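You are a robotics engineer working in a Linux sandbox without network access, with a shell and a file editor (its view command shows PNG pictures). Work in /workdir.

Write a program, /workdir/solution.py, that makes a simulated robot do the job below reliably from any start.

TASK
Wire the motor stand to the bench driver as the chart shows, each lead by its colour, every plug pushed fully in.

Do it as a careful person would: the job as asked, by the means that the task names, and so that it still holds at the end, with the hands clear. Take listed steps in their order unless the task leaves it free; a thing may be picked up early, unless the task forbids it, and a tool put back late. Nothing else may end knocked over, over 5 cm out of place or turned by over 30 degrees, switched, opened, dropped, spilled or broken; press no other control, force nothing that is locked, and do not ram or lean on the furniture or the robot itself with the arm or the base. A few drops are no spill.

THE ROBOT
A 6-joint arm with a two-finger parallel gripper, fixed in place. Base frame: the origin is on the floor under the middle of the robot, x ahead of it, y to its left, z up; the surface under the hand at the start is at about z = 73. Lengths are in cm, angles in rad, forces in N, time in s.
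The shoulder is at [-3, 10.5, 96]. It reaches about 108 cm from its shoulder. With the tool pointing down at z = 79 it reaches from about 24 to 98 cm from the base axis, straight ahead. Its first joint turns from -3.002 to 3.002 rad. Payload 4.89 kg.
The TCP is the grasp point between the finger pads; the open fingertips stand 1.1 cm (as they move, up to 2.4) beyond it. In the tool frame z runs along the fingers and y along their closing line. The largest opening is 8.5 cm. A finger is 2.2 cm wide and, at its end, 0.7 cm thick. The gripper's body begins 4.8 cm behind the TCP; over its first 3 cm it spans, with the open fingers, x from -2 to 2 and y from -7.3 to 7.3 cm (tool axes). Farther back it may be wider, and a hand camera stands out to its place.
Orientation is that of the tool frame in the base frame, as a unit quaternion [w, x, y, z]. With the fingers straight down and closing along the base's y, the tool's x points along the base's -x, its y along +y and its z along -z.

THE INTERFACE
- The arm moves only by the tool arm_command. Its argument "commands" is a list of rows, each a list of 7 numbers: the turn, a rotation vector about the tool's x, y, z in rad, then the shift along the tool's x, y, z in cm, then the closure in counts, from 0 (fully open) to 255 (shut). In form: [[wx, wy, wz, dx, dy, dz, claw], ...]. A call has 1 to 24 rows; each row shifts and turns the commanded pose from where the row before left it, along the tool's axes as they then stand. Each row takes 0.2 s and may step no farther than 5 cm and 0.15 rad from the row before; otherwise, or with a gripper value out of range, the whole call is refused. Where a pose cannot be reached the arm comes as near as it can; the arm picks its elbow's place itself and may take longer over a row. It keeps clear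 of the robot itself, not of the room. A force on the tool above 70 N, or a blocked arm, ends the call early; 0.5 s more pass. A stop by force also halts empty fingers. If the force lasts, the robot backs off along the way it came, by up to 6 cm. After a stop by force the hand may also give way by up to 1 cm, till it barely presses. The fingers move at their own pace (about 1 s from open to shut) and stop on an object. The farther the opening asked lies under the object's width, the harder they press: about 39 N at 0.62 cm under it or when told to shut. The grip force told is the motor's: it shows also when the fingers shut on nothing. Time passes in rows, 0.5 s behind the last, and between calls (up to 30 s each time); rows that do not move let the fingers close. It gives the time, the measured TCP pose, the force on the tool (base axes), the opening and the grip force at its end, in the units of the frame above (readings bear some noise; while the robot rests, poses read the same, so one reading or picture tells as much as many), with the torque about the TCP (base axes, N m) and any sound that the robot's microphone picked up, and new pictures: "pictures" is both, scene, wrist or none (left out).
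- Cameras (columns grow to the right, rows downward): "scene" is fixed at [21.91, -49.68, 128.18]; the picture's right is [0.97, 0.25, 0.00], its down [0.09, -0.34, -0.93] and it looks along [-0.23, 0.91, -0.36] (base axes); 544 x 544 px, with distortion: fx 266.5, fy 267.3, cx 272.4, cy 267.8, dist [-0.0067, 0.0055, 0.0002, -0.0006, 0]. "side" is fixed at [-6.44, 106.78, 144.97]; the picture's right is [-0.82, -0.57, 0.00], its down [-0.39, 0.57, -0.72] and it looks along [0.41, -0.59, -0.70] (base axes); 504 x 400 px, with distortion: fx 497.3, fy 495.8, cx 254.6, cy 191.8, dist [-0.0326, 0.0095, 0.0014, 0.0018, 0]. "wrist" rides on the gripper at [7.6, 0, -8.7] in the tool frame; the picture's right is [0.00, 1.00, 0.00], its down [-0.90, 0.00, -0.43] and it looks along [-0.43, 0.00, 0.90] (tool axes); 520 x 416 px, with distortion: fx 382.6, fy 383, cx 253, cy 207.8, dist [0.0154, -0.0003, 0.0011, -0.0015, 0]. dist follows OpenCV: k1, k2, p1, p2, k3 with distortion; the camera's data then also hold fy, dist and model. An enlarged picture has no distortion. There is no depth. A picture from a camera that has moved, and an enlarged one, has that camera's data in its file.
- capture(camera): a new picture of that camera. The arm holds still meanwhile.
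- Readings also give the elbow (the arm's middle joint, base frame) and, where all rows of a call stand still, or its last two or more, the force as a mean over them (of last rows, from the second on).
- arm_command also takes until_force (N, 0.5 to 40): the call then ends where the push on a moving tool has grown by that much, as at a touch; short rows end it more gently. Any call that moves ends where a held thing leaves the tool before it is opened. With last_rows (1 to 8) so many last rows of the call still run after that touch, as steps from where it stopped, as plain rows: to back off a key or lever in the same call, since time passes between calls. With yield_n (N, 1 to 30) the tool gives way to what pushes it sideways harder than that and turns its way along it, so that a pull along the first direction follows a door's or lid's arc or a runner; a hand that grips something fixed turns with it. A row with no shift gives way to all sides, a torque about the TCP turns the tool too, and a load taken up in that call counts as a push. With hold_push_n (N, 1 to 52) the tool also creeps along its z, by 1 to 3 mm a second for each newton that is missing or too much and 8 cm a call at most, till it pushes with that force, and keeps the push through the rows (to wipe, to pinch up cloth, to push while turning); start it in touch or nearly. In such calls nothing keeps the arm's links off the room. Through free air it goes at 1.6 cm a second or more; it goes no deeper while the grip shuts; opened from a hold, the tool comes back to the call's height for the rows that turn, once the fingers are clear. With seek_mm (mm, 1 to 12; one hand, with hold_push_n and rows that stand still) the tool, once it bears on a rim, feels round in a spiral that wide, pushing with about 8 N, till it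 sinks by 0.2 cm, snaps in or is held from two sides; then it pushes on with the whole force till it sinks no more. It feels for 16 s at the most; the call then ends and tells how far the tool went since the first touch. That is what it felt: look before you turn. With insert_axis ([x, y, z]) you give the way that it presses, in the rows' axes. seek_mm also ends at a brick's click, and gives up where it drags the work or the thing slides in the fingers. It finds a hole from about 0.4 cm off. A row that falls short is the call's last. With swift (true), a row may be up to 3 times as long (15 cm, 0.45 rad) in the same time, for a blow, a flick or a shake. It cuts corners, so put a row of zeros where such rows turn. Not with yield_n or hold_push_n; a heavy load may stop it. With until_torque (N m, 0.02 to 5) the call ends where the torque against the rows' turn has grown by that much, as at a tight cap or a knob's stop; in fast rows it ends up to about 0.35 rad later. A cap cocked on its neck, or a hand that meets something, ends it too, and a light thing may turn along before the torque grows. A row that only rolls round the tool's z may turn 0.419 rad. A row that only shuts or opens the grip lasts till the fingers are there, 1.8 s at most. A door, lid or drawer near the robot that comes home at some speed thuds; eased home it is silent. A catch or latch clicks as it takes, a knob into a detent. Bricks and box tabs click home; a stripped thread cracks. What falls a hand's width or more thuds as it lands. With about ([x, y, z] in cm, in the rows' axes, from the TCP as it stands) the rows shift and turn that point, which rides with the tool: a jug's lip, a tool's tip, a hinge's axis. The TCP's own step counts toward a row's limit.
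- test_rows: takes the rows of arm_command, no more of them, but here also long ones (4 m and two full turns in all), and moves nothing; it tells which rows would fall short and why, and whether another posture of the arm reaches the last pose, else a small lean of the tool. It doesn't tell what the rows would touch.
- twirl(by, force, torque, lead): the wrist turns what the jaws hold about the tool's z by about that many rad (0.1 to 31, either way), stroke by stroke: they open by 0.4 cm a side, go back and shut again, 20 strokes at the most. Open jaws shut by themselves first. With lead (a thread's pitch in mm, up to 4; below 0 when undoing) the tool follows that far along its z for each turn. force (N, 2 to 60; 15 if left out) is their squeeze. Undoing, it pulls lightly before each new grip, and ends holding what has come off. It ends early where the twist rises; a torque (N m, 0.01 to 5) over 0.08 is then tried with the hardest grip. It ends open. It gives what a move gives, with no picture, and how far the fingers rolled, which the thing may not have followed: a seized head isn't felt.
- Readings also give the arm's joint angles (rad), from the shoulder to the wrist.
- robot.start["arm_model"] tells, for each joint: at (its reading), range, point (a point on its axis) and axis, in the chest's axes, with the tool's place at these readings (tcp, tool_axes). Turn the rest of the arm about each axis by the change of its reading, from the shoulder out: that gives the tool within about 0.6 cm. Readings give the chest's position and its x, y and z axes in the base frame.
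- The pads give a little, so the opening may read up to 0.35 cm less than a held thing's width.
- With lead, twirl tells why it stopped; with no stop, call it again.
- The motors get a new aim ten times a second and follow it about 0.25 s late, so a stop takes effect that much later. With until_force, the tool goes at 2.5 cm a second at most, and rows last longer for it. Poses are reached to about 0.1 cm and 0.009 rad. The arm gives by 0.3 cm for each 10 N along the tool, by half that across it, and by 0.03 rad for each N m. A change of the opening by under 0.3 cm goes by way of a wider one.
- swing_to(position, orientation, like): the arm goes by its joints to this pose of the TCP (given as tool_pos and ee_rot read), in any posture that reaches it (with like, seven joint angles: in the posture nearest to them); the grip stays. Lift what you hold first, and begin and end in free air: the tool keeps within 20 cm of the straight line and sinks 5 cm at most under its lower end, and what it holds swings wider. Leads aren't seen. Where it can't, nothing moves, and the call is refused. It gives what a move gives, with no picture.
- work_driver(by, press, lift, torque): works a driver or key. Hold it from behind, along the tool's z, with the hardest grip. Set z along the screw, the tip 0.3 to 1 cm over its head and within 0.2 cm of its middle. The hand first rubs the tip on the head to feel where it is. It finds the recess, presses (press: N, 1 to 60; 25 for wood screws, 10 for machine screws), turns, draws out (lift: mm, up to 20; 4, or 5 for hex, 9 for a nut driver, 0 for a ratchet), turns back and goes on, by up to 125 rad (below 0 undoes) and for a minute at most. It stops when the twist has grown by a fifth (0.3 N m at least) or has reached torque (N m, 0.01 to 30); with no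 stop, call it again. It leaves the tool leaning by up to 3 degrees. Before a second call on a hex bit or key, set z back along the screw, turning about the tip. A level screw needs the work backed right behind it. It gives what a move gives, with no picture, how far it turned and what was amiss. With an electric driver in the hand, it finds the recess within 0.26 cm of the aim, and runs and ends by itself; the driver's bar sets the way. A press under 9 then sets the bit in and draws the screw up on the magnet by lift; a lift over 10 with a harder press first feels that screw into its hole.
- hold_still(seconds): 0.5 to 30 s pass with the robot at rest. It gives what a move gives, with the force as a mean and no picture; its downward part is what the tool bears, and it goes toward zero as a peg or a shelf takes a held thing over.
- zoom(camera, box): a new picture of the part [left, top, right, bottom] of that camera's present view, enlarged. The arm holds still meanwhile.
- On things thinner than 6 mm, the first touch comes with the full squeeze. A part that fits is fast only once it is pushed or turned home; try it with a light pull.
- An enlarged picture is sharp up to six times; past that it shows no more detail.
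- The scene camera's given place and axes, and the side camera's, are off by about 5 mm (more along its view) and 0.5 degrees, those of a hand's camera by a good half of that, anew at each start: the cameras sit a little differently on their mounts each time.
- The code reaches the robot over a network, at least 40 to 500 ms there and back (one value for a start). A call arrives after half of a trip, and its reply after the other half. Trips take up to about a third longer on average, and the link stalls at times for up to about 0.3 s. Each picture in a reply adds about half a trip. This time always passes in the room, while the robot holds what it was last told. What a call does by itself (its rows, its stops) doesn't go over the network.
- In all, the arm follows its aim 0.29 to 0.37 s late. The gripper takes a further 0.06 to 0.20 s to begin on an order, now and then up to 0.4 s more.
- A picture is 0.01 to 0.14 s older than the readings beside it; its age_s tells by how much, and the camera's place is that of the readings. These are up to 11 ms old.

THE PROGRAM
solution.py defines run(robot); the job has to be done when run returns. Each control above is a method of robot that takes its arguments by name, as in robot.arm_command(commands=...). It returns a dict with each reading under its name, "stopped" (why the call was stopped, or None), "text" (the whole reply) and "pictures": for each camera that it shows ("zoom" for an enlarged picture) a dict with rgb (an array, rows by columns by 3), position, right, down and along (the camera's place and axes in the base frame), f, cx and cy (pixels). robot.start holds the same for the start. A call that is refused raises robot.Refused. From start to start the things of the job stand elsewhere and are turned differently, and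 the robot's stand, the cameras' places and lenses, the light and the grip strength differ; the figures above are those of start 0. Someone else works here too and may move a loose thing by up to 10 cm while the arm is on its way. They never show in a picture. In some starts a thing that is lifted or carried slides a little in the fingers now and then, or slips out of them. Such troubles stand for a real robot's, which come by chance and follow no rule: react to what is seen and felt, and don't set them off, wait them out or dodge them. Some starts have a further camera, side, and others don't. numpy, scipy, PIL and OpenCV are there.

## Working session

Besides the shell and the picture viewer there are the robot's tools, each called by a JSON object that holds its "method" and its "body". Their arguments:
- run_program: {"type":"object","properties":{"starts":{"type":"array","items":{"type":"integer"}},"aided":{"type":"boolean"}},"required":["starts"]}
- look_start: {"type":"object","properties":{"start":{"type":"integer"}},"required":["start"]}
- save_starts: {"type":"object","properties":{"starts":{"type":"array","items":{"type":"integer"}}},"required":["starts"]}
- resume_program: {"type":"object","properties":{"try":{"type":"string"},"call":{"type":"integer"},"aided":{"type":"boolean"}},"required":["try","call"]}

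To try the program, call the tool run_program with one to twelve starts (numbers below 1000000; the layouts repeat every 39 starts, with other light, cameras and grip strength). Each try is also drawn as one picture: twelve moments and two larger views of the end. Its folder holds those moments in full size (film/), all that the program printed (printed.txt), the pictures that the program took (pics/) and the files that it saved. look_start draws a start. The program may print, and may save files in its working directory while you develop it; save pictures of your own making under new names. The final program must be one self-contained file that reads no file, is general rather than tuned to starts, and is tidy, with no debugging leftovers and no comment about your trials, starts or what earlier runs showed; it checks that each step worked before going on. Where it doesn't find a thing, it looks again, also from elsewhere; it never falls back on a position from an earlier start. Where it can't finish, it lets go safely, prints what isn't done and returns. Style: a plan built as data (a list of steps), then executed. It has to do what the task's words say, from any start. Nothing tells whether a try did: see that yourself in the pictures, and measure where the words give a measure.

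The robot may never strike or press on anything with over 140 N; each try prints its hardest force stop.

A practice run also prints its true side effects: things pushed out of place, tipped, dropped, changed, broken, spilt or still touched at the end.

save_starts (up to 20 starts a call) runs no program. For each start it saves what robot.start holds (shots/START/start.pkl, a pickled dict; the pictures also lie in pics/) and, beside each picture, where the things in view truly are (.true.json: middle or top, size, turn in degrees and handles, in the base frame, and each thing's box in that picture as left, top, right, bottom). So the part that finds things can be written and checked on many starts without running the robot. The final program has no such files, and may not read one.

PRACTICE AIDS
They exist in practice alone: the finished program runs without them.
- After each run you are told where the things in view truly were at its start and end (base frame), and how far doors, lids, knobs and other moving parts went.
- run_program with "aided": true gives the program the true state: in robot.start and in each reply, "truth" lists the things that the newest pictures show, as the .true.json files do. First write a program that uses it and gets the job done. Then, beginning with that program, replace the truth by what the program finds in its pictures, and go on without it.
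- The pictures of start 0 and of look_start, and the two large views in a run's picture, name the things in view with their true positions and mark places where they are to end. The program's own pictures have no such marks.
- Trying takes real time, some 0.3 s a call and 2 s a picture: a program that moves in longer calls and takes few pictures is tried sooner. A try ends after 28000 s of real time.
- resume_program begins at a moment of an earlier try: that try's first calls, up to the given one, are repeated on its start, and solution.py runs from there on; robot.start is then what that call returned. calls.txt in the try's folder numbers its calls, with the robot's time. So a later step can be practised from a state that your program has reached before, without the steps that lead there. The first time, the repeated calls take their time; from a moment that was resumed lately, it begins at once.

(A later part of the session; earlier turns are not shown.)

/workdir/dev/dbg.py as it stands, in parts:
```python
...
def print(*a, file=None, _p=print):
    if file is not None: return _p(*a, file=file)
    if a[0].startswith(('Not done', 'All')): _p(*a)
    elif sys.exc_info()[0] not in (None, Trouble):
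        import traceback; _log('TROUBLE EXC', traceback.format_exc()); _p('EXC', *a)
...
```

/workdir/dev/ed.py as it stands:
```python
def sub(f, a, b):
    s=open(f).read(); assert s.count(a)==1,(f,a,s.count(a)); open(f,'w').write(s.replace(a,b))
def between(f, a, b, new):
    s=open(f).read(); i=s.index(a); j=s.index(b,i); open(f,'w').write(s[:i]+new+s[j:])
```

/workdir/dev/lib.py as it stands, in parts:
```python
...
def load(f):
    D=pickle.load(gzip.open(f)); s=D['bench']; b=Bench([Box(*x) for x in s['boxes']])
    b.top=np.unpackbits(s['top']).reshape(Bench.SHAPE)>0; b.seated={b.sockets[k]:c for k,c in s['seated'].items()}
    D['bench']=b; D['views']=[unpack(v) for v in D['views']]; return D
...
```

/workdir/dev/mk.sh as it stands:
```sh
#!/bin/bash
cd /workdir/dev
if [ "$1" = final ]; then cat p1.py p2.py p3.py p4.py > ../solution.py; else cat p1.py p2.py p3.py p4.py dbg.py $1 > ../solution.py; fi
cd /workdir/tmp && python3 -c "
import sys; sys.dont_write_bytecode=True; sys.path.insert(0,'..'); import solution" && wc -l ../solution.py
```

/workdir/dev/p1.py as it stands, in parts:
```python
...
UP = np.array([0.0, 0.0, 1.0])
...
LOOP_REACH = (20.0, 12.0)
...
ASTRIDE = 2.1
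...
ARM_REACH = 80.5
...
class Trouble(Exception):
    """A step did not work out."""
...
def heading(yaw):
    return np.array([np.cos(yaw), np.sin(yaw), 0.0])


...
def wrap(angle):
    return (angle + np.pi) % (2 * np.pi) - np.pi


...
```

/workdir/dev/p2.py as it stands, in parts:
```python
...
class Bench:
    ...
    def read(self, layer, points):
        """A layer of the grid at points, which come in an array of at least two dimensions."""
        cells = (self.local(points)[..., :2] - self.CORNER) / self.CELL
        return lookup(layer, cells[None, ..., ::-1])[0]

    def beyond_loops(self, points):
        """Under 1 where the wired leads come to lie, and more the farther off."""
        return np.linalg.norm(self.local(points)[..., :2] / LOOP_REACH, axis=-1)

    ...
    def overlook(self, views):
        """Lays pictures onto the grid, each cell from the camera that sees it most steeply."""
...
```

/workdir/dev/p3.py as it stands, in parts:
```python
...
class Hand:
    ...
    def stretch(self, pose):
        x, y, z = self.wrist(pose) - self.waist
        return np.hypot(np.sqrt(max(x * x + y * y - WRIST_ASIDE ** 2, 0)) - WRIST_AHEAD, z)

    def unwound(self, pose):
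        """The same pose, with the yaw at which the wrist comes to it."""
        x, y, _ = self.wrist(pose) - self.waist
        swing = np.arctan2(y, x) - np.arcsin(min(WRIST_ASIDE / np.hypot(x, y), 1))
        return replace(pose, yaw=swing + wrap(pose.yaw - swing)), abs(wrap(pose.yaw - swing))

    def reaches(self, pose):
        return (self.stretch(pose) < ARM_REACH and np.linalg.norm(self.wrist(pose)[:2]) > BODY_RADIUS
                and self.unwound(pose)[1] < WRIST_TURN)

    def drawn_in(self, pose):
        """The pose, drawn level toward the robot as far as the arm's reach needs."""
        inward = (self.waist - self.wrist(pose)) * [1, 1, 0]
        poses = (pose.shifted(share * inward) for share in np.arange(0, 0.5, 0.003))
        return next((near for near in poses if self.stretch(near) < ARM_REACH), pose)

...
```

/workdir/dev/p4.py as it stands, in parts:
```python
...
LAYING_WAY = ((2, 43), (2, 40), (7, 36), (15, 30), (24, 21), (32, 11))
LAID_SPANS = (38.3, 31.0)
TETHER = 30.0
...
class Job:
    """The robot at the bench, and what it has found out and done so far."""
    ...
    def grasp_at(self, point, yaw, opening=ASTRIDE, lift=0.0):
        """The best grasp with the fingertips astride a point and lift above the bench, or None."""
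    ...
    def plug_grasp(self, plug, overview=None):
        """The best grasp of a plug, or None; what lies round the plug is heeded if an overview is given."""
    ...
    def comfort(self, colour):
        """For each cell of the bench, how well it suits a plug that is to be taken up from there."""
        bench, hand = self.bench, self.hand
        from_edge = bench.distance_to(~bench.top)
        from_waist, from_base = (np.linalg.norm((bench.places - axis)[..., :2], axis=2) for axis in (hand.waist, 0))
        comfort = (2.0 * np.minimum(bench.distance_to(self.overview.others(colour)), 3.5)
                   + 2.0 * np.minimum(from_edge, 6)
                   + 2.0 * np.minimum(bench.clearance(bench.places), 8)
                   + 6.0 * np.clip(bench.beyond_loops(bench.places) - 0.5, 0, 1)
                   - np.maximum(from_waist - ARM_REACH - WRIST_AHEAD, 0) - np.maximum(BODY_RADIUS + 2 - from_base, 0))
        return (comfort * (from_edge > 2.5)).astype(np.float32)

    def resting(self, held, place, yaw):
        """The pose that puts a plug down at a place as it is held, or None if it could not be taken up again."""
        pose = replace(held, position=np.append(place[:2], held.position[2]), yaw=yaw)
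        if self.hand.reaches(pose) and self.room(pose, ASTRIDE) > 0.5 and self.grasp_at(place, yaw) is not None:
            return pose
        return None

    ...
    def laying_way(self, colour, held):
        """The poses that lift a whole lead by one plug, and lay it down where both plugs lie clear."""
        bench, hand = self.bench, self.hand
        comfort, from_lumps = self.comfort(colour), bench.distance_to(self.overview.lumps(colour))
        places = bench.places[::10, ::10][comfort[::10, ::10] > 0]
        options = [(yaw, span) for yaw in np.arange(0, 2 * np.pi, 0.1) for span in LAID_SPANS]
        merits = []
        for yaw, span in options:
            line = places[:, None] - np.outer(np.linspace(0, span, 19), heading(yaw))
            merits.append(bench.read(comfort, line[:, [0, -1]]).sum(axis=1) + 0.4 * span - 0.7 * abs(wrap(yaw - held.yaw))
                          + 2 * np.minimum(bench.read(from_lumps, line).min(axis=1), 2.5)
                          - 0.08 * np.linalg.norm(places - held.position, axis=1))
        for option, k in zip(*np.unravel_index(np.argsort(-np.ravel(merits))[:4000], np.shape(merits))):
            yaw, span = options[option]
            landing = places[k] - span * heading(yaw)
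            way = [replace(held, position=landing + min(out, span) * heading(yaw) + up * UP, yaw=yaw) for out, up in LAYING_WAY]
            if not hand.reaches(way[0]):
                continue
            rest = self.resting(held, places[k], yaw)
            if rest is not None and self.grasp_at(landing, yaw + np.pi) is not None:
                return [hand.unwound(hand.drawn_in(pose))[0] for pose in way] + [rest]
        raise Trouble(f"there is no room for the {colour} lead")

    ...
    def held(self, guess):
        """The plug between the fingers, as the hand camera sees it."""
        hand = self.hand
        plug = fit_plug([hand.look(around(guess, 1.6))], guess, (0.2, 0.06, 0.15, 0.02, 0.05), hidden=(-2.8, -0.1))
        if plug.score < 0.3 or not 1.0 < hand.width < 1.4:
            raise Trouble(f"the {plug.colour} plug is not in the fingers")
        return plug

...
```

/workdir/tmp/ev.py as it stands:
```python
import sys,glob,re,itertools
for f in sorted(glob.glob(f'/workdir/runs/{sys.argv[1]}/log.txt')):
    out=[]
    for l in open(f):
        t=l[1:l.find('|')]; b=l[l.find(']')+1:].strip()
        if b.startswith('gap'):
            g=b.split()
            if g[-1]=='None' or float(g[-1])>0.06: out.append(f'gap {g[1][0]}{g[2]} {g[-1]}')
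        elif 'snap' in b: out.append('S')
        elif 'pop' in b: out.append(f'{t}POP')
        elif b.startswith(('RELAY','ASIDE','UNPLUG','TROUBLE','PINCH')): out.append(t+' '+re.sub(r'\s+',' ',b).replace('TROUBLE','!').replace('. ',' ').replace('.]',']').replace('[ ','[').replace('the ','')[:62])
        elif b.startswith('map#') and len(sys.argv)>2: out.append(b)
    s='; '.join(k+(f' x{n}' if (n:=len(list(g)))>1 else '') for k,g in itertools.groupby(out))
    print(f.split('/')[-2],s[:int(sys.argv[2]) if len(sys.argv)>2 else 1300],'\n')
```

View /workdir/tmp/m1.png

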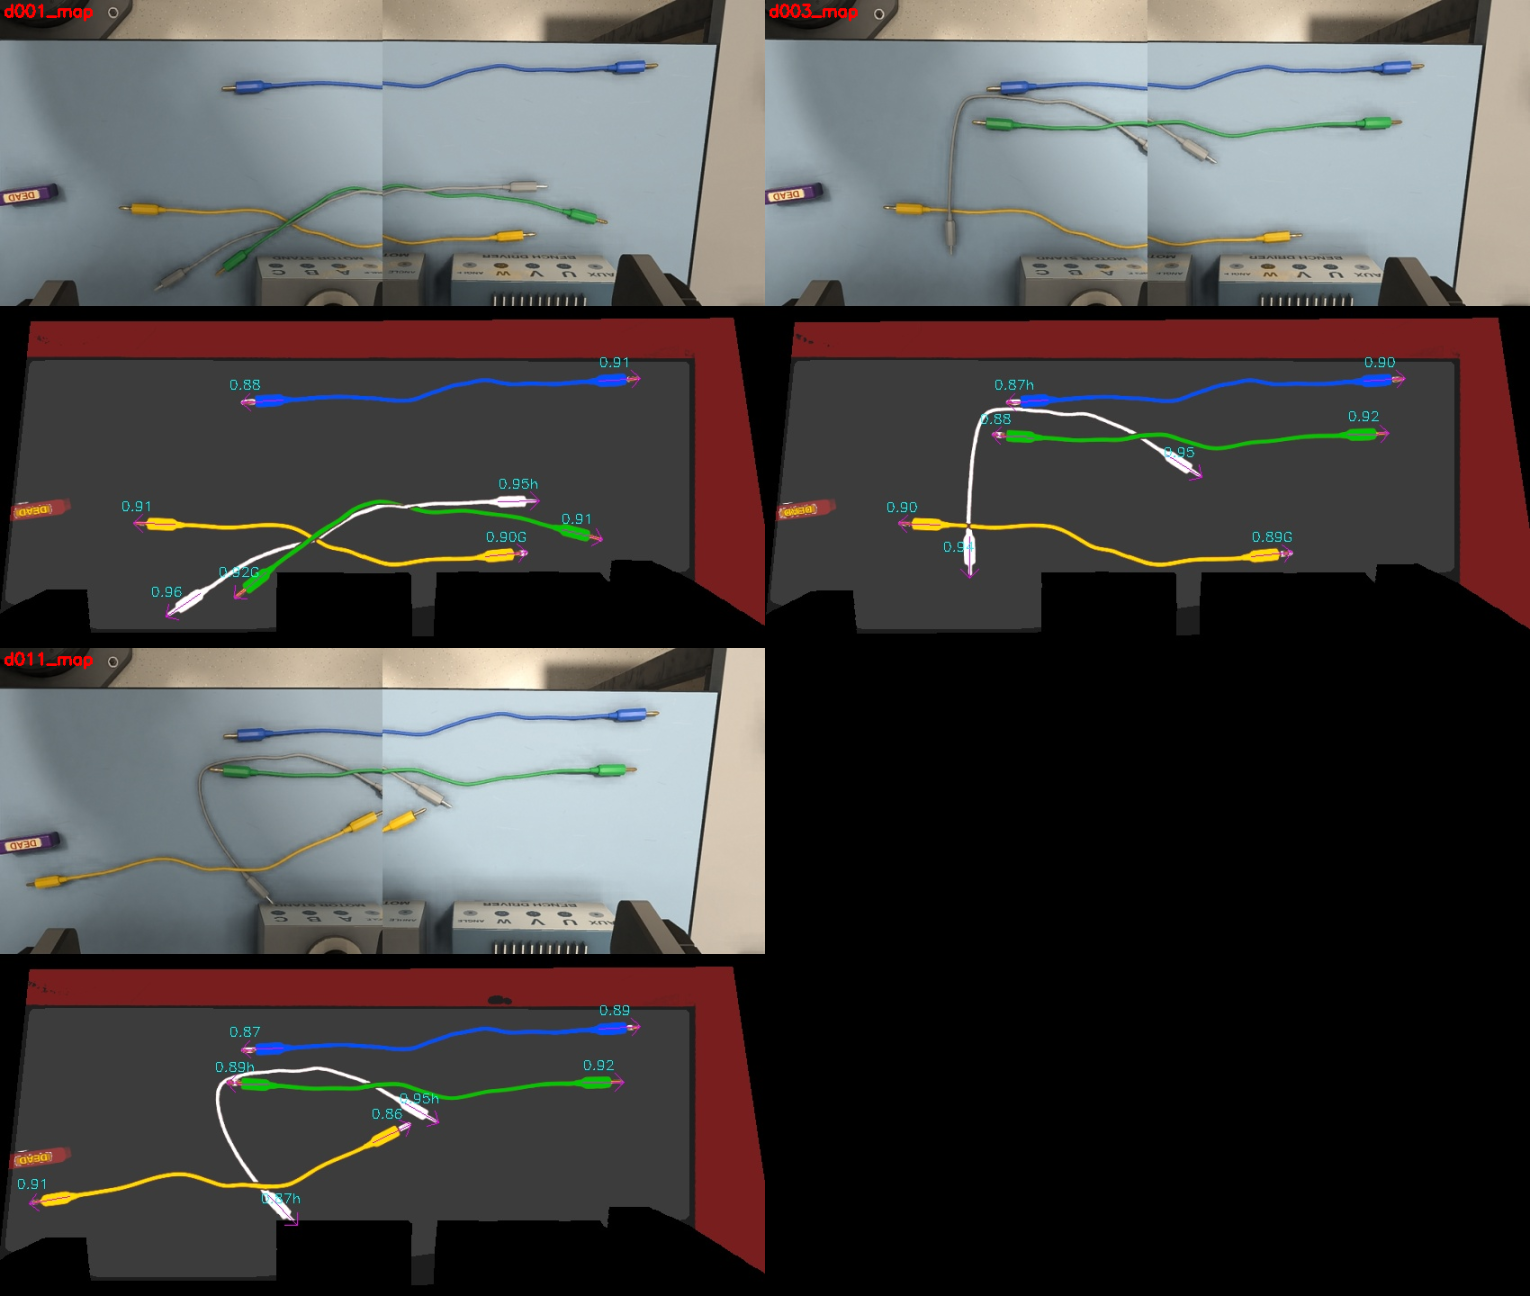

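```bash
cd /workdir/dev; mkdir -p bak26; cp p?.py bak26/; python3 - <<'E'
from ed import *
sub('p4.py','LAID_SPANS = (38.3, 31.0)','LAID_SPAN = 38.3')
sub('p4.py','6.0 * np.clip(bench.beyond_loops(bench.places) - 0.5, 0, 1)','np.interp(bench.beyond_loops(bench.places), (0.5, 0.9, 1.15, 1.5), (0, 2, 9, 11))')
between('p4.py','        options = [(yaw, span)','        raise Trouble(f"there is no room for the {colour} lead")','''        yaws, merits = np.arange(0, 2 * np.pi, 0.1), []
        for yaw in yaws:
            line = places[:, None] - np.outer(np.linspace(0, LAID_SPAN, 19), heading(yaw))
            merits.append(bench.read(comfort, line[:, [0, -1]]).sum(axis=1)
                          + 2 * np.minimum(bench.read(from_lumps, line).min(axis=1), 2.5)
                          - 0.5 * abs(wrap(yaw - held.yaw)) - 0.05 * np.linalg.norm(places - held.position, axis=1))
        for j, k in zip(*np.unravel_index(np.argsort(-np.ravel(merits))[:8000], np.shape(merits))):
            yaw, along = yaws[j], heading(yaws[j])
            landing = places[k] - LAID_SPAN * along
            way = [replace(held, position=landing + out * along + up * UP, yaw=yaw) for out, up in LAYING_WAY]
            if not hand.reaches(way[0], ARM_REACH + LAYING_SLACK):
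                continue
            rest = self.resting(held, places[k], yaw)
            if rest is not None and self.grasp_at(landing, yaw + np.pi) is not None:
                return [hand.unwound(hand.drawn_in(pose))[0] for pose in way] + [rest]
''')
sub('p4.py','LAID_SPAN = 38.3','LAID_SPAN = 38.3\nLAYING_SLACK = 2.0')
sub('p3.py','''    def reaches(self, pose):
        return (self.stretch(pose) < ARM_REACH and''','''    def reaches(self, pose, reach=ARM_REACH):
        return (self.stretch(pose) < reach and''')
E
cat > t23.py <<'E'
from lib import *
import re
class R:
    start=pickle.load(open('../shots/0/start.pkl','rb'))
seen=set()
for d in sorted(sum([glob.glob('../runs/'+p) for p in sys.argv[1:]],[])):
    Ls=open(d+'/log.txt').read().split('\n'); out=[]
    for i,l in enumerate(Ls):
        m=re.search(r'RELAY (\w+) from \[(.*?)\] landing \[(.*?)\] rest \[(.*?)\]',l)
        if not m: continue
        n=int(re.search(r'map#(\d+)',[x for x in Ls[:i] if 'map#' in x][-1])[1])
        D=load(f'{d}/map{n:03d}.pkz'); j=Job(R); j.hand.opening=ASTRIDE; b=j.bench=D['bench']; ov=j.overview=b.overlook(D['views']); L=b.local
        f,la,r=(np.array(m[k].split(),float) for k in (2,3,4))
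        p=min(ov.plugs(m[1]),key=lambda p:np.linalg.norm(L(p.front)[:2]-f)); g=j.plug_grasp(p,ov) or j.plug_grasp(p); t=time.time()
        if g is None: continue
        try: w=j.laying_way(m[1],g.pose)
        except Trouble: out.append('NONE'); continue
        land=w[-1].position-LAID_SPAN*heading(w[-1].yaw); drawn=np.linalg.norm((w[0].position-land-2*heading(w[0].yaw))[:2])
        z=lambda p:'%d,%d'%tuple(np.round(p[:2]))+'!'*int(np.linalg.norm(p[:2]/LOOP_REACH)<1.05)
        out.append(f'{m[1][:4]} {z(la)}/{z(r)} -> {z(L(land))}/{z(L(w[-1].position))} d{drawn:.0f} {time.time()-t:.0f}s')
    if out: print(d[8:],' | '.join(out),flush=True)
E
timeout 560 python3 t23.py '026_*' '025_*' '022_start24' '022_start5057' '022_start5055' '018_start1' '018_start6' '018_start30' '018_start36'
```

```text
018_start1 gree -15,-19/-12,19 -> -15,-19/-12,19 d0 1s
018_start30 yell -14,10/-3,-27 -> -12,12/-5,-26 d2 0s
018_start36 gree -13,-22/-18,16 -> -15,-22/-16,16 d0 0s | gree -13,-22/-18,16 -> -15,-22/-16,16 d0 0s | yell -8,-2!/-12,-40 -> -9,-24/-10,14 d0 0s | gree -9,-21/-18,16 -> -8,-22/-17,15 d0 1s | gree -8,-21/-17,16 -> -8,-22/-17,15 d0 1s
022_start24 blue -17,3!/-18,-35 -> -10,18/-18,-19 d2 1s | blue -16,18/-17,-20 -> -16,15/-17,-23 d0 1s
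022_start5055 blue -19,8/-1,-26 -> -18,21/-19,-17 d2 1s
022_start5057 grey -17,5!/-6,-32 -> -10,-22/-15,16 d0 1s | yell -12,-21/-13,17 -> -12,-21/-13,17 d0 1s
025_start158 grey -9,18/-10,-20 -> -9,17/-10,-21 d0 0s | gree -12,13/-13,-25 -> -12,13/-13,-25 d0 0s
025_start161 gree -17,18/-10,-20 -> -18,21/-11,-17 d2 0s
025_start169 yell -15,16/-8,-22 -> -15,16/-8,-22 d0 1s | yell -17,18/-10,-20 -> -15,17/-12,-21 d0 1s | blue -17,17/-18,-21 -> -17,15/-18,-23 d0 1s
025_start170 gree -15,18/-8,-20 -> -16,20/-9,-18 d1 1s
025_start172 gree -8,13/-5,-25 -> -9,15/-6,-23 d0 1s
025_start174 gree -9,-16/-14,22 -> -9,-16/-14,22 d0 1s | yell -17,17/-10,-21 -> -15,16/-8,-22 d0 1s
026_start202 grey -18,-18/-8,19 -> -18,-18/-8,19 d0 1s | yell -14,11/-11,-27 -> -14,11/-11,-27 d0 1s
026_start208 yell -17,15/-10,-23 -> -17,15/-10,-23 d0 1s
026_start213 gree -9,-16/-14,22 -> -9,-16/-14,22 d0 0s | yell -8,11!/-5,-27 -> -8,13/-5,-25 d0 1s
026_start216 gree -9,18/-13,-20 -> -9,18/-13,-20 d0 1s
026_start217 gree -15,16/-16,-22 -> -15,16/-16,-22 d0 1s | yell -12,20/-9,-18 -> -12,20/-9,-18 d0 1s
026_start219 blue -17,11/-18,-27 -> -10,18/-18,-19 d2 1s
026_start223 gree -18,0!/0,-34 -> -18,-22/-12,16 d0 1s | gree -18,6!/0,-28 -> -18,-22/-12,16 d0 1s
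026_start224 grey -16,21/-13,-17 -> -16,21/-13,-17 d0 1s | yell -11,11/0,-26 -> -18,14/-15,-24 d0 0s
026_start228 grey -9,15/-10,-23 -> -8,17/-9,-21 d2 1s | yell -13,-17/-14,21 -> -13,-17/-14,21 d0 0s | gree -6,-23/-7,15 -> -6,-23/-7,15 d0 0s
026_start231 gree -15,-22/-16,16 -> -15,-22/-16,16 d0 1s | yell -12,-12/-3,-42 -> -18,8/-11,-30 d2 1s | yell -8,-10!/-12,-41 -> -6,-26/-11,12 d0 1s | yell -18,2!/-7,-35 -> -6,-26/-11,12 d0 1s | yell -9,-12/-3,-42 -> -5,-25/-10,13 d0 1s | yell -5,-24/-14,13 -> -5,-24/-14,13 d0 1s
026_start233 gree -8,14/-5,-24 -> -8,14/-5,-24 d0 1s | blue -19,10/-12,-28 -> -19,10/-12,-28 d0 1s
```

```bash
cd /workdir/dev; ./mk.sh
```

```text
1525 ../solution.py
```

{"method": "run_program", "body": {"starts": [257,261,265,266,268,269,271,234,237,238,270,262]}}

```text
start 257: the program ran to its end; ended at 773 s after 285 calls; force stops 0; side effects: none; picture: runs/027_start257/film.png
truly, at the start (base frame, cm): green lead middle [41.2, 56.0, 73.3]; green plug middle [42.2, 75.8, 73.6], turned -161.0 degrees; green plug middle [40.2, 36.3, 73.6], turned -146.0 degrees; grey lead middle [33.2, 56.0, 73.3]; grey plug middle [32.8, 74.9, 73.6], turned 163.0 degrees; grey plug middle [35.3, 36.8, 73.6], turned 175.0 degrees; yellow lead middle [34.9, 59.3, 73.4]; yellow plug middle [39.2, 78.6, 73.6], turned -12.0 degrees; yellow plug middle [30.9, 39.9, 73.6], turned 165.0 degrees; blue lead middle [37.2, 44.5, 73.3]; blue plug middle [33.7, 64.0, 73.6], turned 106.0 degrees; blue plug middle [38.9, 24.8, 73.6], turned -163.0 degrees; dead battery middle [37.1, 14.0, 74.4], turned -82.0 degrees; white dome middle [42.1, -1.0, 83.6], turned -90.0 degrees
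truly, at the end (base frame, cm): green lead middle [34.0, 54.5, 75.4]; green plug middle [43.9, 63.5, 77.0], turned 94.0 degrees; green plug middle [43.9, 49.2, 77.0], turned 90.0 degrees; grey lead middle [33.3, 56.0, 75.2]; grey plug middle [43.8, 60.0, 77.0], turned 117.0 degrees; grey plug middle [43.8, 52.7, 77.0], turned 90.0 degrees; yellow lead middle [35.1, 58.6, 75.9]; yellow plug middle [43.9, 70.5, 77.0], turned 106.0 degrees; yellow plug middle [43.9, 45.8, 77.0], turned 90.0 degrees; blue lead middle [35.7, 54.8, 75.0]; blue plug middle [43.9, 67.0, 77.0], turned -89.0 degrees; blue plug middle [43.9, 42.2, 77.0], turned -90.0 degrees; wiring chart middle [64.5, 56.5, 86.3], turned -90.0 degrees
truly, parts that move: brown spares box right back ear turns from 90 (shut) to 0 (open) degrees: 0 at the start, 0 to 0 on the way, 0 at the end; brown spares box right side turns from 90 (shut) to 0 (open) degrees: 0 at the start, 0 to 0 on the way, 0 at the end; brown spares box right lid wing turns from 90 (shut) to 0 (open) degrees: 0 at the start, 0 to 0 on the way, 0 at the end
All plugs are in.

start 261: the program ran to its end; ended at 634 s after 249 calls; force stops 0; side effects: none; picture: runs/027_start261/film.png
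truly, at the start (base frame, cm): green lead middle [41.8, 52.5, 73.4]; green plug middle [39.7, 71.2, 73.6], turned 27.0 degrees; green plug middle [39.2, 33.2, 73.6], turned 176.0 degrees; grey lead middle [35.5, 62.5, 73.8]; grey plug middle [35.8, 81.9, 73.6], turned 12.0 degrees; grey plug middle [28.1, 45.1, 73.6], turned 144.0 degrees; yellow lead middle [41.0, 43.6, 73.3]; yellow plug middle [36.5, 62.9, 73.6], turned -164.0 degrees; yellow plug middle [45.1, 24.3, 73.6], turned -106.0 degrees; blue lead middle [30.3, 48.6, 73.3]; blue plug middle [27.2, 68.2, 73.6], turned -14.0 degrees; blue plug middle [33.5, 29.1, 73.6], turned -108.0 degrees; wiring chart middle [64.5, 56.5, 86.3], turned -90.0 degrees; dead battery middle [37.1, 14.0, 74.4], turned -82.0 degrees
truly, at the end (base frame, cm): green lead middle [35.4, 58.1, 75.0]; green plug middle [43.9, 63.5, 77.0], turned 83.0 degrees; green plug middle [43.9, 49.2, 77.0], turned 90.0 degrees; grey lead middle [33.8, 58.7, 75.1]; grey plug middle [43.8, 60.0, 77.0], turned -178.0 degrees; grey plug middle [43.8, 52.7, 77.0], turned -52.0 degrees; yellow lead middle [35.3, 58.1, 75.5]; yellow plug middle [43.9, 70.5, 77.0], turned 91.0 degrees; yellow plug middle [43.8, 45.8, 77.0], turned 90.0 degrees; blue lead middle [35.1, 54.8, 76.1]; blue plug middle [43.9, 67.0, 77.0], turned -46.0 degrees; blue plug middle [43.9, 42.2, 77.0], turned 144.0 degrees; wiring chart middle [64.5, 56.5, 86.3], turned -90.0 degrees
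truly, parts that move: brown spares box right back ear turns from 90 (shut) to 0 (open) degrees: 0 at the start, 0 to 0 on the way, 0 at the end; brown spares box right lid wing turns from 90 (shut) to 0 (open) degrees: 0 at the start, 0 to 0 on the way, 0 at the end; brown spares box right side turns from 90 (shut) to 0 (open) degrees: 0 at the start, 0 to 0 on the way, 0 at the end
All plugs are in.

start 265: the program ran to its end; ended at 691 s after 255 calls; force stops 0; side effects: none; picture: runs/027_start265/film.png
truly, at the start (base frame, cm): green lead middle [40.5, 61.9, 73.3]; green plug middle [39.6, 81.6, 73.6], turned -156.0 degrees; green plug middle [41.4, 42.1, 73.6], turned -138.0 degrees; grey lead middle [33.3, 54.9, 73.3]; grey plug middle [34.2, 74.6, 73.6], turned -31.0 degrees; grey plug middle [32.4, 35.2, 73.6], turned -119.0 degrees; yellow lead middle [37.8, 49.2, 73.3]; yellow plug middle [29.3, 66.6, 73.6], turned 115.0 degrees; yellow plug middle [40.5, 29.9, 73.6], turned 177.0 degrees; blue lead middle [27.7, 56.4, 73.3]; blue plug middle [29.2, 76.2, 73.6], turned -166.0 degrees; blue plug middle [26.6, 36.7, 73.6], turned -129.0 degrees; wiring chart middle [64.8, 55.8, 86.3], turned -90.0 degrees; dead battery middle [37.1, 14.0, 74.4], turned -82.0 degrees
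truly, at the end (base frame, cm): green lead middle [34.1, 58.0, 74.7]; green plug middle [43.9, 63.5, 77.0], turned 90.0 degrees; green plug middle [43.9, 49.3, 77.0], turned 104.0 degrees; grey lead middle [33.6, 57.7, 75.2]; grey plug middle [43.8, 60.0, 77.0], turned -120.0 degrees; grey plug middle [43.8, 52.7, 77.0], turned 90.0 degrees; yellow lead middle [35.2, 58.0, 75.8]; yellow plug middle [43.9, 70.5, 77.0], turned -84.0 degrees; yellow plug middle [43.9, 45.7, 77.0], turned -107.0 degrees; blue lead middle [35.1, 54.6, 76.1]; blue plug middle [43.9, 67.0, 77.0], turned 24.0 degrees; blue plug middle [43.9, 42.3, 77.0], turned -106.0 degrees; wiring chart middle [64.8, 55.8, 86.3], turned -90.0 degrees
truly, parts that move: brown spares box right back ear turns from 90 (shut) to 0 (open) degrees: 0 at the start, 0 to 0 on the way, 0 at the end; brown spares box right lid wing turns from 90 (shut) to 0 (open) degrees: 0 at the start, 0 to 0 on the way, 0 at the end; brown spares box right side turns from 90 (shut) to 0 (open) degrees: 0 at the start, 0 to 0 on the way, 0 at the end
All plugs are in.

start 266: the program ran to its end; ended at 658 s after 246 calls; force stops 0; side effects: none; picture: runs/027_start266/film.png
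truly, at the start (base frame, cm): green lead middle [41.6, 54.0, 73.3]; green plug middle [40.6, 73.8, 73.6], turned -150.0 degrees; green plug middle [42.5, 34.2, 73.6], turned -132.0 degrees; grey lead middle [37.2, 62.6, 73.3]; grey plug middle [39.6, 82.1, 73.6], turned -35.0 degrees; grey plug middle [34.7, 43.0, 73.6], turned -125.0 degrees; yellow lead middle [31.4, 54.5, 73.3]; yellow plug middle [30.9, 74.3, 73.6], turned -89.0 degrees; yellow plug middle [31.9, 34.7, 73.6], turned -124.0 degrees; blue lead middle [26.6, 65.6, 73.3]; blue plug middle [29.8, 85.2, 73.6], turned -28.0 degrees; blue plug middle [23.5, 46.1, 73.6], turned -137.0 degrees; dead battery middle [37.1, 19.0, 74.4], turned -82.0 degrees; white dome middle [42.1, 4.0, 83.6], turned -90.0 degrees
truly, at the end (base frame, cm): green lead middle [33.5, 60.9, 75.2]; green plug middle [43.9, 68.5, 77.0], turned -90.0 degrees; green plug middle [43.9, 54.3, 77.0], turned -90.0 degrees; grey lead middle [33.4, 63.0, 75.0]; grey plug middle [43.8, 65.0, 77.0], turned -92.0 degrees; grey plug middle [43.8, 57.8, 77.0], turned 90.0 degrees; yellow lead middle [35.1, 63.2, 76.2]; yellow plug middle [43.8, 75.5, 77.0], turned -83.0 degrees; yellow plug middle [43.9, 50.8, 77.0], turned -129.0 degrees; blue lead middle [35.0, 59.7, 76.2]; blue plug middle [43.8, 72.0, 77.0], turned 8.0 degrees; blue plug middle [43.9, 47.3, 77.0], turned -177.0 degrees; wiring chart middle [64.4, 61.5, 86.3], turned -90.0 degrees
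truly, parts that move: brown spares box right back ear turns from 90 (shut) to 0 (open) degrees: 0 at the start, 0 to 0 on the way, 0 at the end; brown spares box right lid wing turns from 90 (shut) to 0 (open) degrees: 0 at the start, 0 to 0 on the way, 0 at the end; brown spares box right side turns from 90 (shut) to 0 (open) degrees: 0 at the start, 0 to 0 on the way, 0 at the end
All plugs are in.

start 268: the program ran to its end; ended at 768 s after 269 calls; force stops 0; side effects: none; picture: runs/027_start268/film.png
truly, at the start (base frame, cm): green lead middle [41.2, 58.3, 73.3]; green plug middle [39.9, 78.0, 73.6], turned -149.0 degrees; green plug middle [42.5, 38.5, 73.6], turned -131.0 degrees; grey lead middle [34.9, 60.7, 73.3]; grey plug middle [33.3, 80.4, 73.6], turned -23.0 degrees; grey plug middle [36.6, 41.1, 73.6], turned -113.0 degrees; yellow lead middle [32.2, 49.2, 73.3]; yellow plug middle [29.7, 68.8, 73.6], turned -83.0 degrees; yellow plug middle [34.8, 29.5, 73.6], turned -118.0 degrees; blue lead middle [24.9, 57.6, 73.3]; blue plug middle [25.0, 77.4, 73.6], turned -19.0 degrees; blue plug middle [24.8, 37.8, 73.6], turned -128.0 degrees
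truly, at the end (base frame, cm): green lead middle [34.4, 58.1, 75.6]; green plug middle [43.9, 63.5, 77.0], turned 72.0 degrees; green plug middle [43.9, 49.3, 77.0], turned 90.0 degrees; grey lead middle [33.0, 56.1, 75.2]; grey plug middle [43.8, 60.0, 77.0], turned -95.0 degrees; grey plug middle [43.8, 52.8, 77.0], turned 3.0 degrees; yellow lead middle [35.0, 58.6, 76.0]; yellow plug middle [43.9, 70.5, 77.0], turned 98.0 degrees; yellow plug middle [43.9, 45.8, 77.0], turned 117.0 degrees; blue lead middle [35.1, 54.8, 76.4]; blue plug middle [43.9, 67.0, 77.0], turned -71.0 degrees; blue plug middle [43.9, 42.3, 77.0], turned -47.0 degrees; wiring chart middle [63.7, 55.9, 86.3], turned -89.0 degrees
truly, parts that move: brown spares box right back ear turns from 90 (shut) to 0 (open) degrees: 0 at the start, 0 to 0 on the way, 0 at the end; brown spares box right side turns from 90 (shut) to 0 (open) degrees: 0 at the start, 0 to 0 on the way, 0 at the end; brown spares box right lid wing turns from 90 (shut) to 0 (open) degrees: 0 at the start, 0 to 0 on the way, 0 at the end
All plugs are in.

start 269: the program ran to its end; ended at 887 s after 315 calls; force stops 0; side effects: none; picture: runs/027_start269/film.png
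truly, at the start (base frame, cm): green lead middle [43.1, 48.0, 73.3]; green plug middle [39.7, 67.5, 73.6], turned -143.0 degrees; green plug middle [46.5, 28.5, 73.6], turned -124.0 degrees; grey lead middle [31.2, 62.2, 73.3]; grey plug middle [31.3, 81.9, 73.6], turned -28.0 degrees; grey plug middle [31.2, 42.5, 73.6], turned -118.0 degrees; yellow lead middle [29.8, 47.6, 73.3]; yellow plug middle [28.2, 67.4, 73.6], turned -86.0 degrees; yellow plug middle [31.4, 27.9, 73.6], turned -121.0 degrees; blue lead middle [37.4, 43.7, 73.3]; blue plug middle [35.6, 63.4, 73.6], turned -14.0 degrees; blue plug middle [39.2, 23.9, 73.6], turned -122.0 degrees
truly, at the end (base frame, cm): green lead middle [33.8, 57.9, 75.0]; green plug middle [43.9, 63.5, 77.0], turned 107.0 degrees; green plug middle [43.9, 49.2, 77.0], turned 90.0 degrees; grey lead middle [33.0, 57.4, 75.7]; grey plug middle [43.8, 60.0, 77.0], turned -177.0 degrees; grey plug middle [43.8, 52.7, 77.0], turned 90.0 degrees; yellow lead middle [35.4, 57.9, 75.7]; yellow plug middle [43.9, 70.5, 77.0], turned 116.0 degrees; yellow plug middle [43.9, 45.8, 77.0], turned -76.0 degrees; blue lead middle [35.3, 54.8, 75.2]; blue plug middle [43.9, 67.0, 77.0], turned 90.0 degrees; blue plug middle [43.9, 42.3, 77.0], turned 90.0 degrees; wiring chart middle [64.5, 56.5, 86.3], turned -90.0 degrees
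truly, parts that move: brown spares box right back ear turns from 90 (shut) to 0 (open) degrees: 0 at the start, 0 to 0 on the way, 0 at the end; brown spares box right lid wing turns from 90 (shut) to 0 (open) degrees: 0 at the start, 0 to 0 on the way, 0 at the end; brown spares box right side turns from 90 (shut) to 0 (open) degrees: 0 at the start, 0 to 0 on the way, 0 at the end
All plugs are in.

start 271: the program ran to its end; ended at 828 s after 295 calls; force stops 0; side effects: none; picture: runs/027_start271/film.png
truly, at the start (base frame, cm): green lead middle [39.8, 52.3, 73.3]; green plug middle [40.5, 72.1, 73.6], turned -155.0 degrees; green plug middle [39.0, 32.6, 73.6], turned -137.0 degrees; grey lead middle [33.4, 57.6, 73.3]; grey plug middle [32.2, 77.3, 73.6], turned -24.0 degrees; grey plug middle [34.5, 37.9, 73.6], turned -114.0 degrees; yellow lead middle [29.8, 56.5, 73.3]; yellow plug middle [29.2, 76.3, 73.6], turned -89.0 degrees; yellow plug middle [30.3, 36.7, 73.6], turned -124.0 degrees; blue lead middle [24.1, 49.5, 73.3]; blue plug middle [24.6, 69.3, 73.6], turned -20.0 degrees; blue plug middle [23.6, 29.7, 73.6], turned -129.0 degrees
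truly, at the end (base frame, cm): green lead middle [33.5, 57.4, 75.6]; green plug middle [43.9, 63.5, 77.0], turned 90.0 degrees; green plug middle [43.9, 49.3, 77.0], turned 90.0 degrees; grey lead middle [33.0, 56.9, 75.1]; grey plug middle [43.8, 60.0, 77.0], turned 147.0 degrees; grey plug middle [43.8, 52.8, 77.0], turned 90.0 degrees; yellow lead middle [35.1, 58.1, 76.2]; yellow plug middle [43.8, 70.5, 77.0], turned 54.0 degrees; yellow plug middle [43.9, 45.8, 77.0], turned 140.0 degrees; blue lead middle [35.0, 54.6, 76.3]; blue plug middle [43.9, 67.0, 77.0], turned 13.0 degrees; blue plug middle [43.9, 42.3, 77.0], turned -158.0 degrees; wiring chart middle [64.1, 55.9, 86.3], turned -92.0 degrees
truly, parts that move: brown spares box right back ear turns from 90 (shut) to 0 (open) degrees: 0 at the start, 0 to 0 on the way, 0 at the end; brown spares box right side turns from 90 (shut) to 0 (open) degrees: 0 at the start, 0 to 0 on the way, 0 at the end; brown spares box right lid wing turns from 90 (shut) to 0 (open) degrees: 0 at the start, 0 to 0 on the way, 0 at the end
All plugs are in.

start 234: the program ran to its end; ended at 584 s after 231 calls; force stops 0; side effects: none; picture: runs/027_start234/film.png
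truly, at the start (base frame, cm): green lead middle [30.3, 62.0, 73.5]; green plug middle [28.8, 81.4, 73.6], turned -167.0 degrees; green plug middle [33.9, 43.1, 73.6], turned 25.0 degrees; grey lead middle [38.6, 53.2, 73.3]; grey plug middle [36.6, 72.8, 73.6], turned -22.0 degrees; grey plug middle [40.6, 33.6, 73.6], turned -112.0 degrees; yellow lead middle [29.2, 54.2, 73.3]; yellow plug middle [30.1, 73.6, 73.8], turned -167.0 degrees; yellow plug middle [30.2, 35.3, 73.6], turned 19.0 degrees; blue lead middle [25.1, 51.6, 73.3]; blue plug middle [25.0, 71.4, 73.6], turned -31.0 degrees; blue plug middle [25.4, 31.8, 73.6], turned -97.0 degrees
truly, at the end (base frame, cm): green lead middle [33.4, 56.8, 75.2]; green plug middle [43.9, 63.5, 77.0], turned 90.0 degrees; green plug middle [43.9, 49.2, 77.0], turned 90.0 degrees; grey lead middle [32.8, 56.4, 75.9]; grey plug middle [43.8, 60.0, 77.0], turned 90.0 degrees; grey plug middle [43.8, 52.7, 77.0], turned -64.0 degrees; yellow lead middle [35.3, 58.0, 76.4]; yellow plug middle [43.9, 70.5, 77.0], turned 112.0 degrees; yellow plug middle [43.9, 45.8, 77.0], turned -120.0 degrees; blue lead middle [35.1, 55.0, 76.1]; blue plug middle [43.9, 67.0, 77.0], turned 48.0 degrees; blue plug middle [43.9, 42.2, 77.0], turned 116.0 degrees; wiring chart middle [63.6, 55.4, 86.3], turned -90.0 degrees
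truly, parts that move: brown spares box right back ear turns from 90 (shut) to 0 (open) degrees: 0 at the start, 0 to 0 on the way, 0 at the end; brown spares box right lid wing turns from 90 (shut) to 0 (open) degrees: 0 at the start, 0 to 0 on the way, 0 at the end; brown spares box right side turns from 90 (shut) to 0 (open) degrees: 0 at the start, 0 to 0 on the way, 0 at the end
All plugs are in.

start 237: the program ran to its end; ended at 687 s after 243 calls; force stops 0; side effects: none; picture: runs/027_start237/film.png
truly, at the start (base frame, cm): green lead middle [37.7, 61.0, 73.3]; green plug middle [38.0, 80.8, 73.6], turned -161.0 degrees; green plug middle [37.5, 41.2, 73.6], turned -148.0 degrees; grey lead middle [33.9, 63.9, 73.3]; grey plug middle [34.0, 83.5, 73.6], turned 11.0 degrees; grey plug middle [33.9, 44.2, 73.6], turned 61.0 degrees; yellow lead middle [30.3, 63.5, 73.3]; yellow plug middle [30.7, 83.3, 73.6], turned -131.0 degrees; yellow plug middle [29.8, 43.7, 73.6], turned -145.0 degrees; blue lead middle [32.3, 50.7, 73.4]; blue plug middle [36.9, 69.6, 73.6], turned 70.0 degrees; blue plug middle [30.2, 31.2, 73.6], turned -13.0 degrees; dead battery middle [37.1, 19.0, 74.4], turned -82.0 degrees; white dome middle [42.1, 4.0, 83.6], turned -90.0 degrees; ball robot middle [42.1, 4.0, 79.0], turned -90.0 degrees; ball robot leaflet middle [64.0, 4.0, 86.3], turned -90.0 degrees
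truly, at the end (base frame, cm): green lead middle [33.9, 62.7, 74.9]; green plug middle [43.8, 68.5, 77.0], turned -79.0 degrees; green plug middle [43.8, 54.3, 77.0], turned 90.0 degrees; grey lead middle [33.0, 62.0, 75.2]; grey plug middle [43.7, 65.0, 77.0], turned -141.0 degrees; grey plug middle [43.8, 57.8, 77.0], turned 57.0 degrees; yellow lead middle [35.2, 62.9, 75.7]; yellow plug middle [43.8, 75.5, 77.0], turned 50.0 degrees; yellow plug middle [43.9, 50.8, 77.0], turned -130.0 degrees; blue lead middle [35.1, 59.9, 76.1]; blue plug middle [43.9, 72.0, 77.0], turned 66.0 degrees; blue plug middle [43.9, 47.3, 77.0], turned 153.0 degrees; wiring chart middle [63.9, 61.8, 86.3], turned -91.0 degrees
truly, parts that move: brown spares box right lid wing turns from 90 (shut) to 0 (open) degrees: 0 at the start, 0 to 0 on the way, 0 at the end; brown spares box right side turns from 90 (shut) to 0 (open) degrees: 0 at the start, 0 to 0 on the way, 0 at the end
All plugs are in.

start 238: the program ran to its end; ended at 914 s after 328 calls; force stops 0; side effects: none; picture: runs/027_start238/film.png
truly, at the start (base frame, cm): green lead middle [40.9, 60.4, 73.3]; green plug middle [41.5, 80.2, 73.6], turned -155.0 degrees; green plug middle [40.4, 40.7, 73.6], turned -136.0 degrees; grey lead middle [31.5, 59.7, 73.4]; grey plug middle [35.4, 78.9, 73.6], turned 165.0 degrees; grey plug middle [27.3, 40.5, 73.6], turned -7.0 degrees; yellow lead middle [31.2, 52.3, 73.3]; yellow plug middle [30.3, 71.9, 73.6], turned 170.0 degrees; yellow plug middle [30.1, 33.1, 73.6], turned 151.0 degrees; blue lead middle [34.3, 44.8, 73.3]; blue plug middle [35.7, 64.5, 73.6], turned -21.0 degrees; blue plug middle [33.0, 25.0, 73.6], turned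 -114.0 degrees; wiring chart middle [64.0, 55.7, 86.3], turned -89.0 degrees
truly, at the end (base frame, cm): green lead middle [33.7, 56.6, 75.1]; green plug middle [43.9, 63.5, 77.0], turned 90.0 degrees; green plug middle [43.8, 49.3, 77.0], turned 98.0 degrees; grey lead middle [33.2, 57.3, 74.8]; grey plug middle [43.7, 60.0, 77.0], turned -153.0 degrees; grey plug middle [43.8, 52.8, 77.0], turned -60.0 degrees; yellow lead middle [35.1, 58.2, 75.8]; yellow plug middle [43.9, 70.5, 77.0], turned -104.0 degrees; yellow plug middle [43.9, 45.8, 77.0], turned 82.0 degrees; blue lead middle [35.3, 54.2, 75.9]; blue plug middle [43.9, 67.0, 77.0], turned -83.0 degrees; blue plug middle [43.9, 42.3, 77.0], turned -90.0 degrees; wiring chart middle [64.0, 55.7, 86.3], turned -89.0 degrees
truly, parts that move: brown spares box right back ear turns from 90 (shut) to 0 (open) degrees: 0 at the start, 0 to 0 on the way, 0 at the end; brown spares box right lid wing turns from 90 (shut) to 0 (open) degrees: 0 at the start, 0 to 0 on the way, 0 at the end; brown spares box right side turns from 90 (shut) to 0 (open) degrees: 0 at the start, 0 to 0 on the way, 0 at the end
All plugs are in.

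start 270: the program ran to its end; ended at 807 s after 301 calls; force stops 0; side effects: none; picture: runs/027_start270/film.png
truly, at the start (base frame, cm): green lead middle [48.5, 64.6, 73.5]; green plug middle [49.9, 83.9, 73.6], turned 169.0 degrees; green plug middle [55.6, 47.2, 73.6], turned 129.0 degrees; grey lead middle [49.6, 57.6, 73.5]; grey plug middle [46.2, 76.8, 73.6], turned 174.0 degrees; grey plug middle [57.7, 39.8, 73.6], turned 26.0 degrees; yellow lead middle [51.1, 56.0, 73.3]; yellow plug middle [52.2, 75.5, 73.6], turned -1.0 degrees; yellow plug middle [48.8, 36.5, 73.6], turned -8.0 degrees; blue lead middle [34.0, 68.1, 73.3]; blue plug middle [32.7, 87.9, 73.6], turned -15.0 degrees; blue plug middle [35.2, 48.4, 73.6], turned -124.0 degrees
truly, at the end (base frame, cm): green lead middle [43.7, 66.3, 74.9]; green plug middle [53.9, 73.5, 77.0], turned -90.0 degrees; green plug middle [53.9, 59.3, 77.0], turned -90.0 degrees; grey lead middle [43.5, 64.7, 75.0]; grey plug middle [53.8, 70.0, 77.0], turned 66.0 degrees; grey plug middle [53.8, 62.7, 77.0], turned 122.0 degrees; yellow lead middle [45.6, 68.2, 75.1]; yellow plug middle [53.9, 55.8, 77.0], turned 90.0 degrees; yellow plug middle [53.9, 80.5, 77.0], turned 90.0 degrees; blue lead middle [45.2, 64.8, 75.8]; blue plug middle [53.9, 77.0, 77.0], turned -68.0 degrees; blue plug middle [53.9, 52.2, 77.0], turned 133.0 degrees; wiring chart middle [74.5, 66.5, 86.3], turned -90.0 degrees
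truly, parts that move: brown spares box right back ear turns from 90 (shut) to 0 (open) degrees: 0 at the start, 0 to 0 on the way, 0 at the end; brown spares box right lid wing turns from 90 (shut) to 0 (open) degrees: 0 at the start, 0 to 0 on the way, 0 at the end; brown spares box right side turns from 90 (shut) to 0 (open) degrees: 0 at the start, 0 to 0 on the way, 0 at the end; brown spares box right front ear turns from 90 (shut) to 0 (open) degrees: -0 at the start, -0 to -0 on the way, -0 at the end
All plugs are in.

start 262: the program ran to its end; ended at 705 s after 242 calls; force stops 0; side effects: none; picture: runs/027_start262/film.png
truly, at the start (base frame, cm): green lead middle [47.9, 63.5, 73.3]; green plug middle [46.9, 83.3, 73.6], turned -150.0 degrees; green plug middle [48.9, 43.8, 73.6], turned -132.0 degrees; grey lead middle [39.6, 59.6, 73.3]; grey plug middle [39.7, 79.3, 73.6], turned -28.0 degrees; grey plug middle [39.6, 39.9, 73.6], turned -118.0 degrees; yellow lead middle [34.8, 61.2, 73.3]; yellow plug middle [33.7, 81.0, 73.6], turned -87.0 degrees; yellow plug middle [36.0, 41.4, 73.6], turned -122.0 degrees; blue lead middle [28.7, 63.7, 73.3]; blue plug middle [29.8, 83.5, 73.6], turned -22.0 degrees; blue plug middle [27.6, 44.0, 73.6], turned -131.0 degrees
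truly, at the end (base frame, cm): green lead middle [38.6, 65.4, 74.9]; green plug middle [48.9, 59.2, 77.0], turned 81.0 degrees; green plug middle [48.9, 73.5, 77.0], turned -90.0 degrees; grey lead middle [38.0, 67.0, 75.1]; grey plug middle [48.8, 70.0, 77.0], turned -165.0 degrees; grey plug middle [48.8, 62.7, 77.0], turned 90.0 degrees; yellow lead middle [40.2, 68.2, 76.0]; yellow plug middle [48.9, 80.5, 77.0], turned 87.0 degrees; yellow plug middle [48.9, 55.8, 77.0], turned 128.0 degrees; blue lead middle [40.1, 64.6, 76.0]; blue plug middle [48.9, 77.0, 77.0], turned 68.0 degrees; blue plug middle [48.9, 52.3, 77.0], turned -167.0 degrees; wiring chart middle [69.5, 66.5, 86.3], turned -90.0 degrees
truly, parts that move: brown spares box right back ear turns from 90 (shut) to 0 (open) degrees: 0 at the start, 0 to 0 on the way, 0 at the end; brown spares box right lid wing turns from 90 (shut) to 0 (open) degrees: 0 at the start, 0 to 0 on the way, 0 at the end; brown spares box right side turns from 90 (shut) to 0 (open) degrees: 0 at the start, 0 to 0 on the way, 0 at the end
All plugs are in.
```

```bash
cd /workdir/tmp; python3 ev.py '027_*' | grep .; for d in ../runs/027_*; do grep "gap " $d/log.txt | tail -8 | awk -v d=${d##*start} 'BEGIN{printf "%s:",d}{printf " %s", $NF}END{print ""}'; done; grep -c "heard: snap" ../runs/027_*/log.txt | cut -d: -f2 | xargs; grep -ho "heard: [a-z ]*" ../runs/02[567]_*/log.txt | sort | uniq -c
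```

```text
027_start234 S x4; gap dU 0.14; S x4 
027_start237 45 RELAY blue from [-8 5] landing [-17 -25] rest [-18 13] 0.4s; S x8 
027_start238 41 RELAY green from [-3 21] landing [-6 -24] rest [-18 12] 0.5s; 131 RELAY blue from [-12 -32] landing [-8 12] rest [-1 -26] 0.4s; S x7; 665 ASIDE blue [-7 -13]; 679 ! plug slipped out; 692 RELAY blue from [0 9] landing [-18 -19] rest [-11 19] 0.6s; 692 UNPLUG driver V; 709POP; S x2 
027_start257 41 RELAY green from [-4 -21] landing [-17 17] rest [-18 -21] 0.5s; 128 RELAY blue from [-6 -32] landing [-9 14] rest [-6 -24] 0.6s; S; gap dANGLE 0.13; S x5; gap dV 0.59; S x2 
027_start261 40 RELAY yellow from [0 -33] landing [-17 18] rest [-9 -17] 0.4s; S x8 
027_start262 50 RELAY green from [-1 -23] landing [-18 -21] rest [-11 17] 0.4s; S x8 
027_start265 43 RELAY green from [-5 22] landing [-10 -17] rest [-7 21] 0.5s; S x8; gap dANGLE 0.13 
027_start266 41 RELAY green from [-2 -28] landing [-10 11] rest [-6 -25] 0.4s; S x8 
027_start268 S x2; 198 ASIDE green [-2 -19]; S; gap dW 0.07; S; gap dU 0.29; S x3; gap dV 0.22; S 
027_start269 41 RELAY green from [2 -29] landing [-10 16] rest [-18 -21] 0.5s; 129 RELAY blue from [-6 -33] landing [-16 18] rest [-9 -18] 0.6s; S; 272 RELAY grey from [-0 -6] landing [-8 13] rest [-5 -25] 0.6s; 272 UNPLUG stand ANGLE; 289POP; S x2; gap dW 0.41; S x6 
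027_start270 41 RELAY green from [-5 14] landing [-15 -22] rest [-16 16] 0.5s; 127 RELAY yellow from [-6 -31] landing [-9 -24] rest [-10 14] 0.4s; S; gap dANGLE 0.09; 315 ! grey plug is not in fingers; S x7 
027_start271 44 RELAY green from [-6 -24] landing [-8 13] rest [-1 -25] 0.6s; S x3; 320 RELAY green from [0 5] landing [-9 -21] rest [-10 17] 0.6s; 320 UNPLUG driver W; 338POP; S x6 
234: -0.06 -0.09 -0.07 -0.05 -0.06 -0.1 -0.07 -0.09
237: 0.0 -0.07 -0.0 -0.05 -0.07 -0.03 -0.06 -0.07
238: 0.0 -0.03 0.03 -0.06 -0.04 -0.07 -0.07 -0.09
257: 0.01 0.01 0.02 -0.03 -0.01 -0.03 -0.04 -0.04
261: -0.05 0.04 -0.07 -0.06 -0.05 -0.05 -0.03 -0.07
262: -0.02 -0.03 -0.02 -0.04 -0.01 -0.01 -0.04 -0.04
265: -0.0 0.01 0.03 0.13 0.05 0.04 0.04 0.05
266: 0.03 -0.07 -0.01 -0.07 -0.08 -0.05 -0.04 -0.03
268: -0.08 -0.07 -0.06 -0.06 -0.05 -0.06 -0.07 -0.04
269: -0.07 -0.07 -0.08 -0.07 -0.06 -0.07 -0.1 -0.07
270: -0.03 -0.05 -0.04 -0.04 -0.03 -0.04 -0.09 -0.09
271: 0.02 -0.01 -0.02 -0.05 -0.02 -0.05 -0.06 -0.08
8 8 9 8 8 8 8 8 8 9 8 9
      3 heard: pop
    275 heard: snap
      2 heard: thud
```

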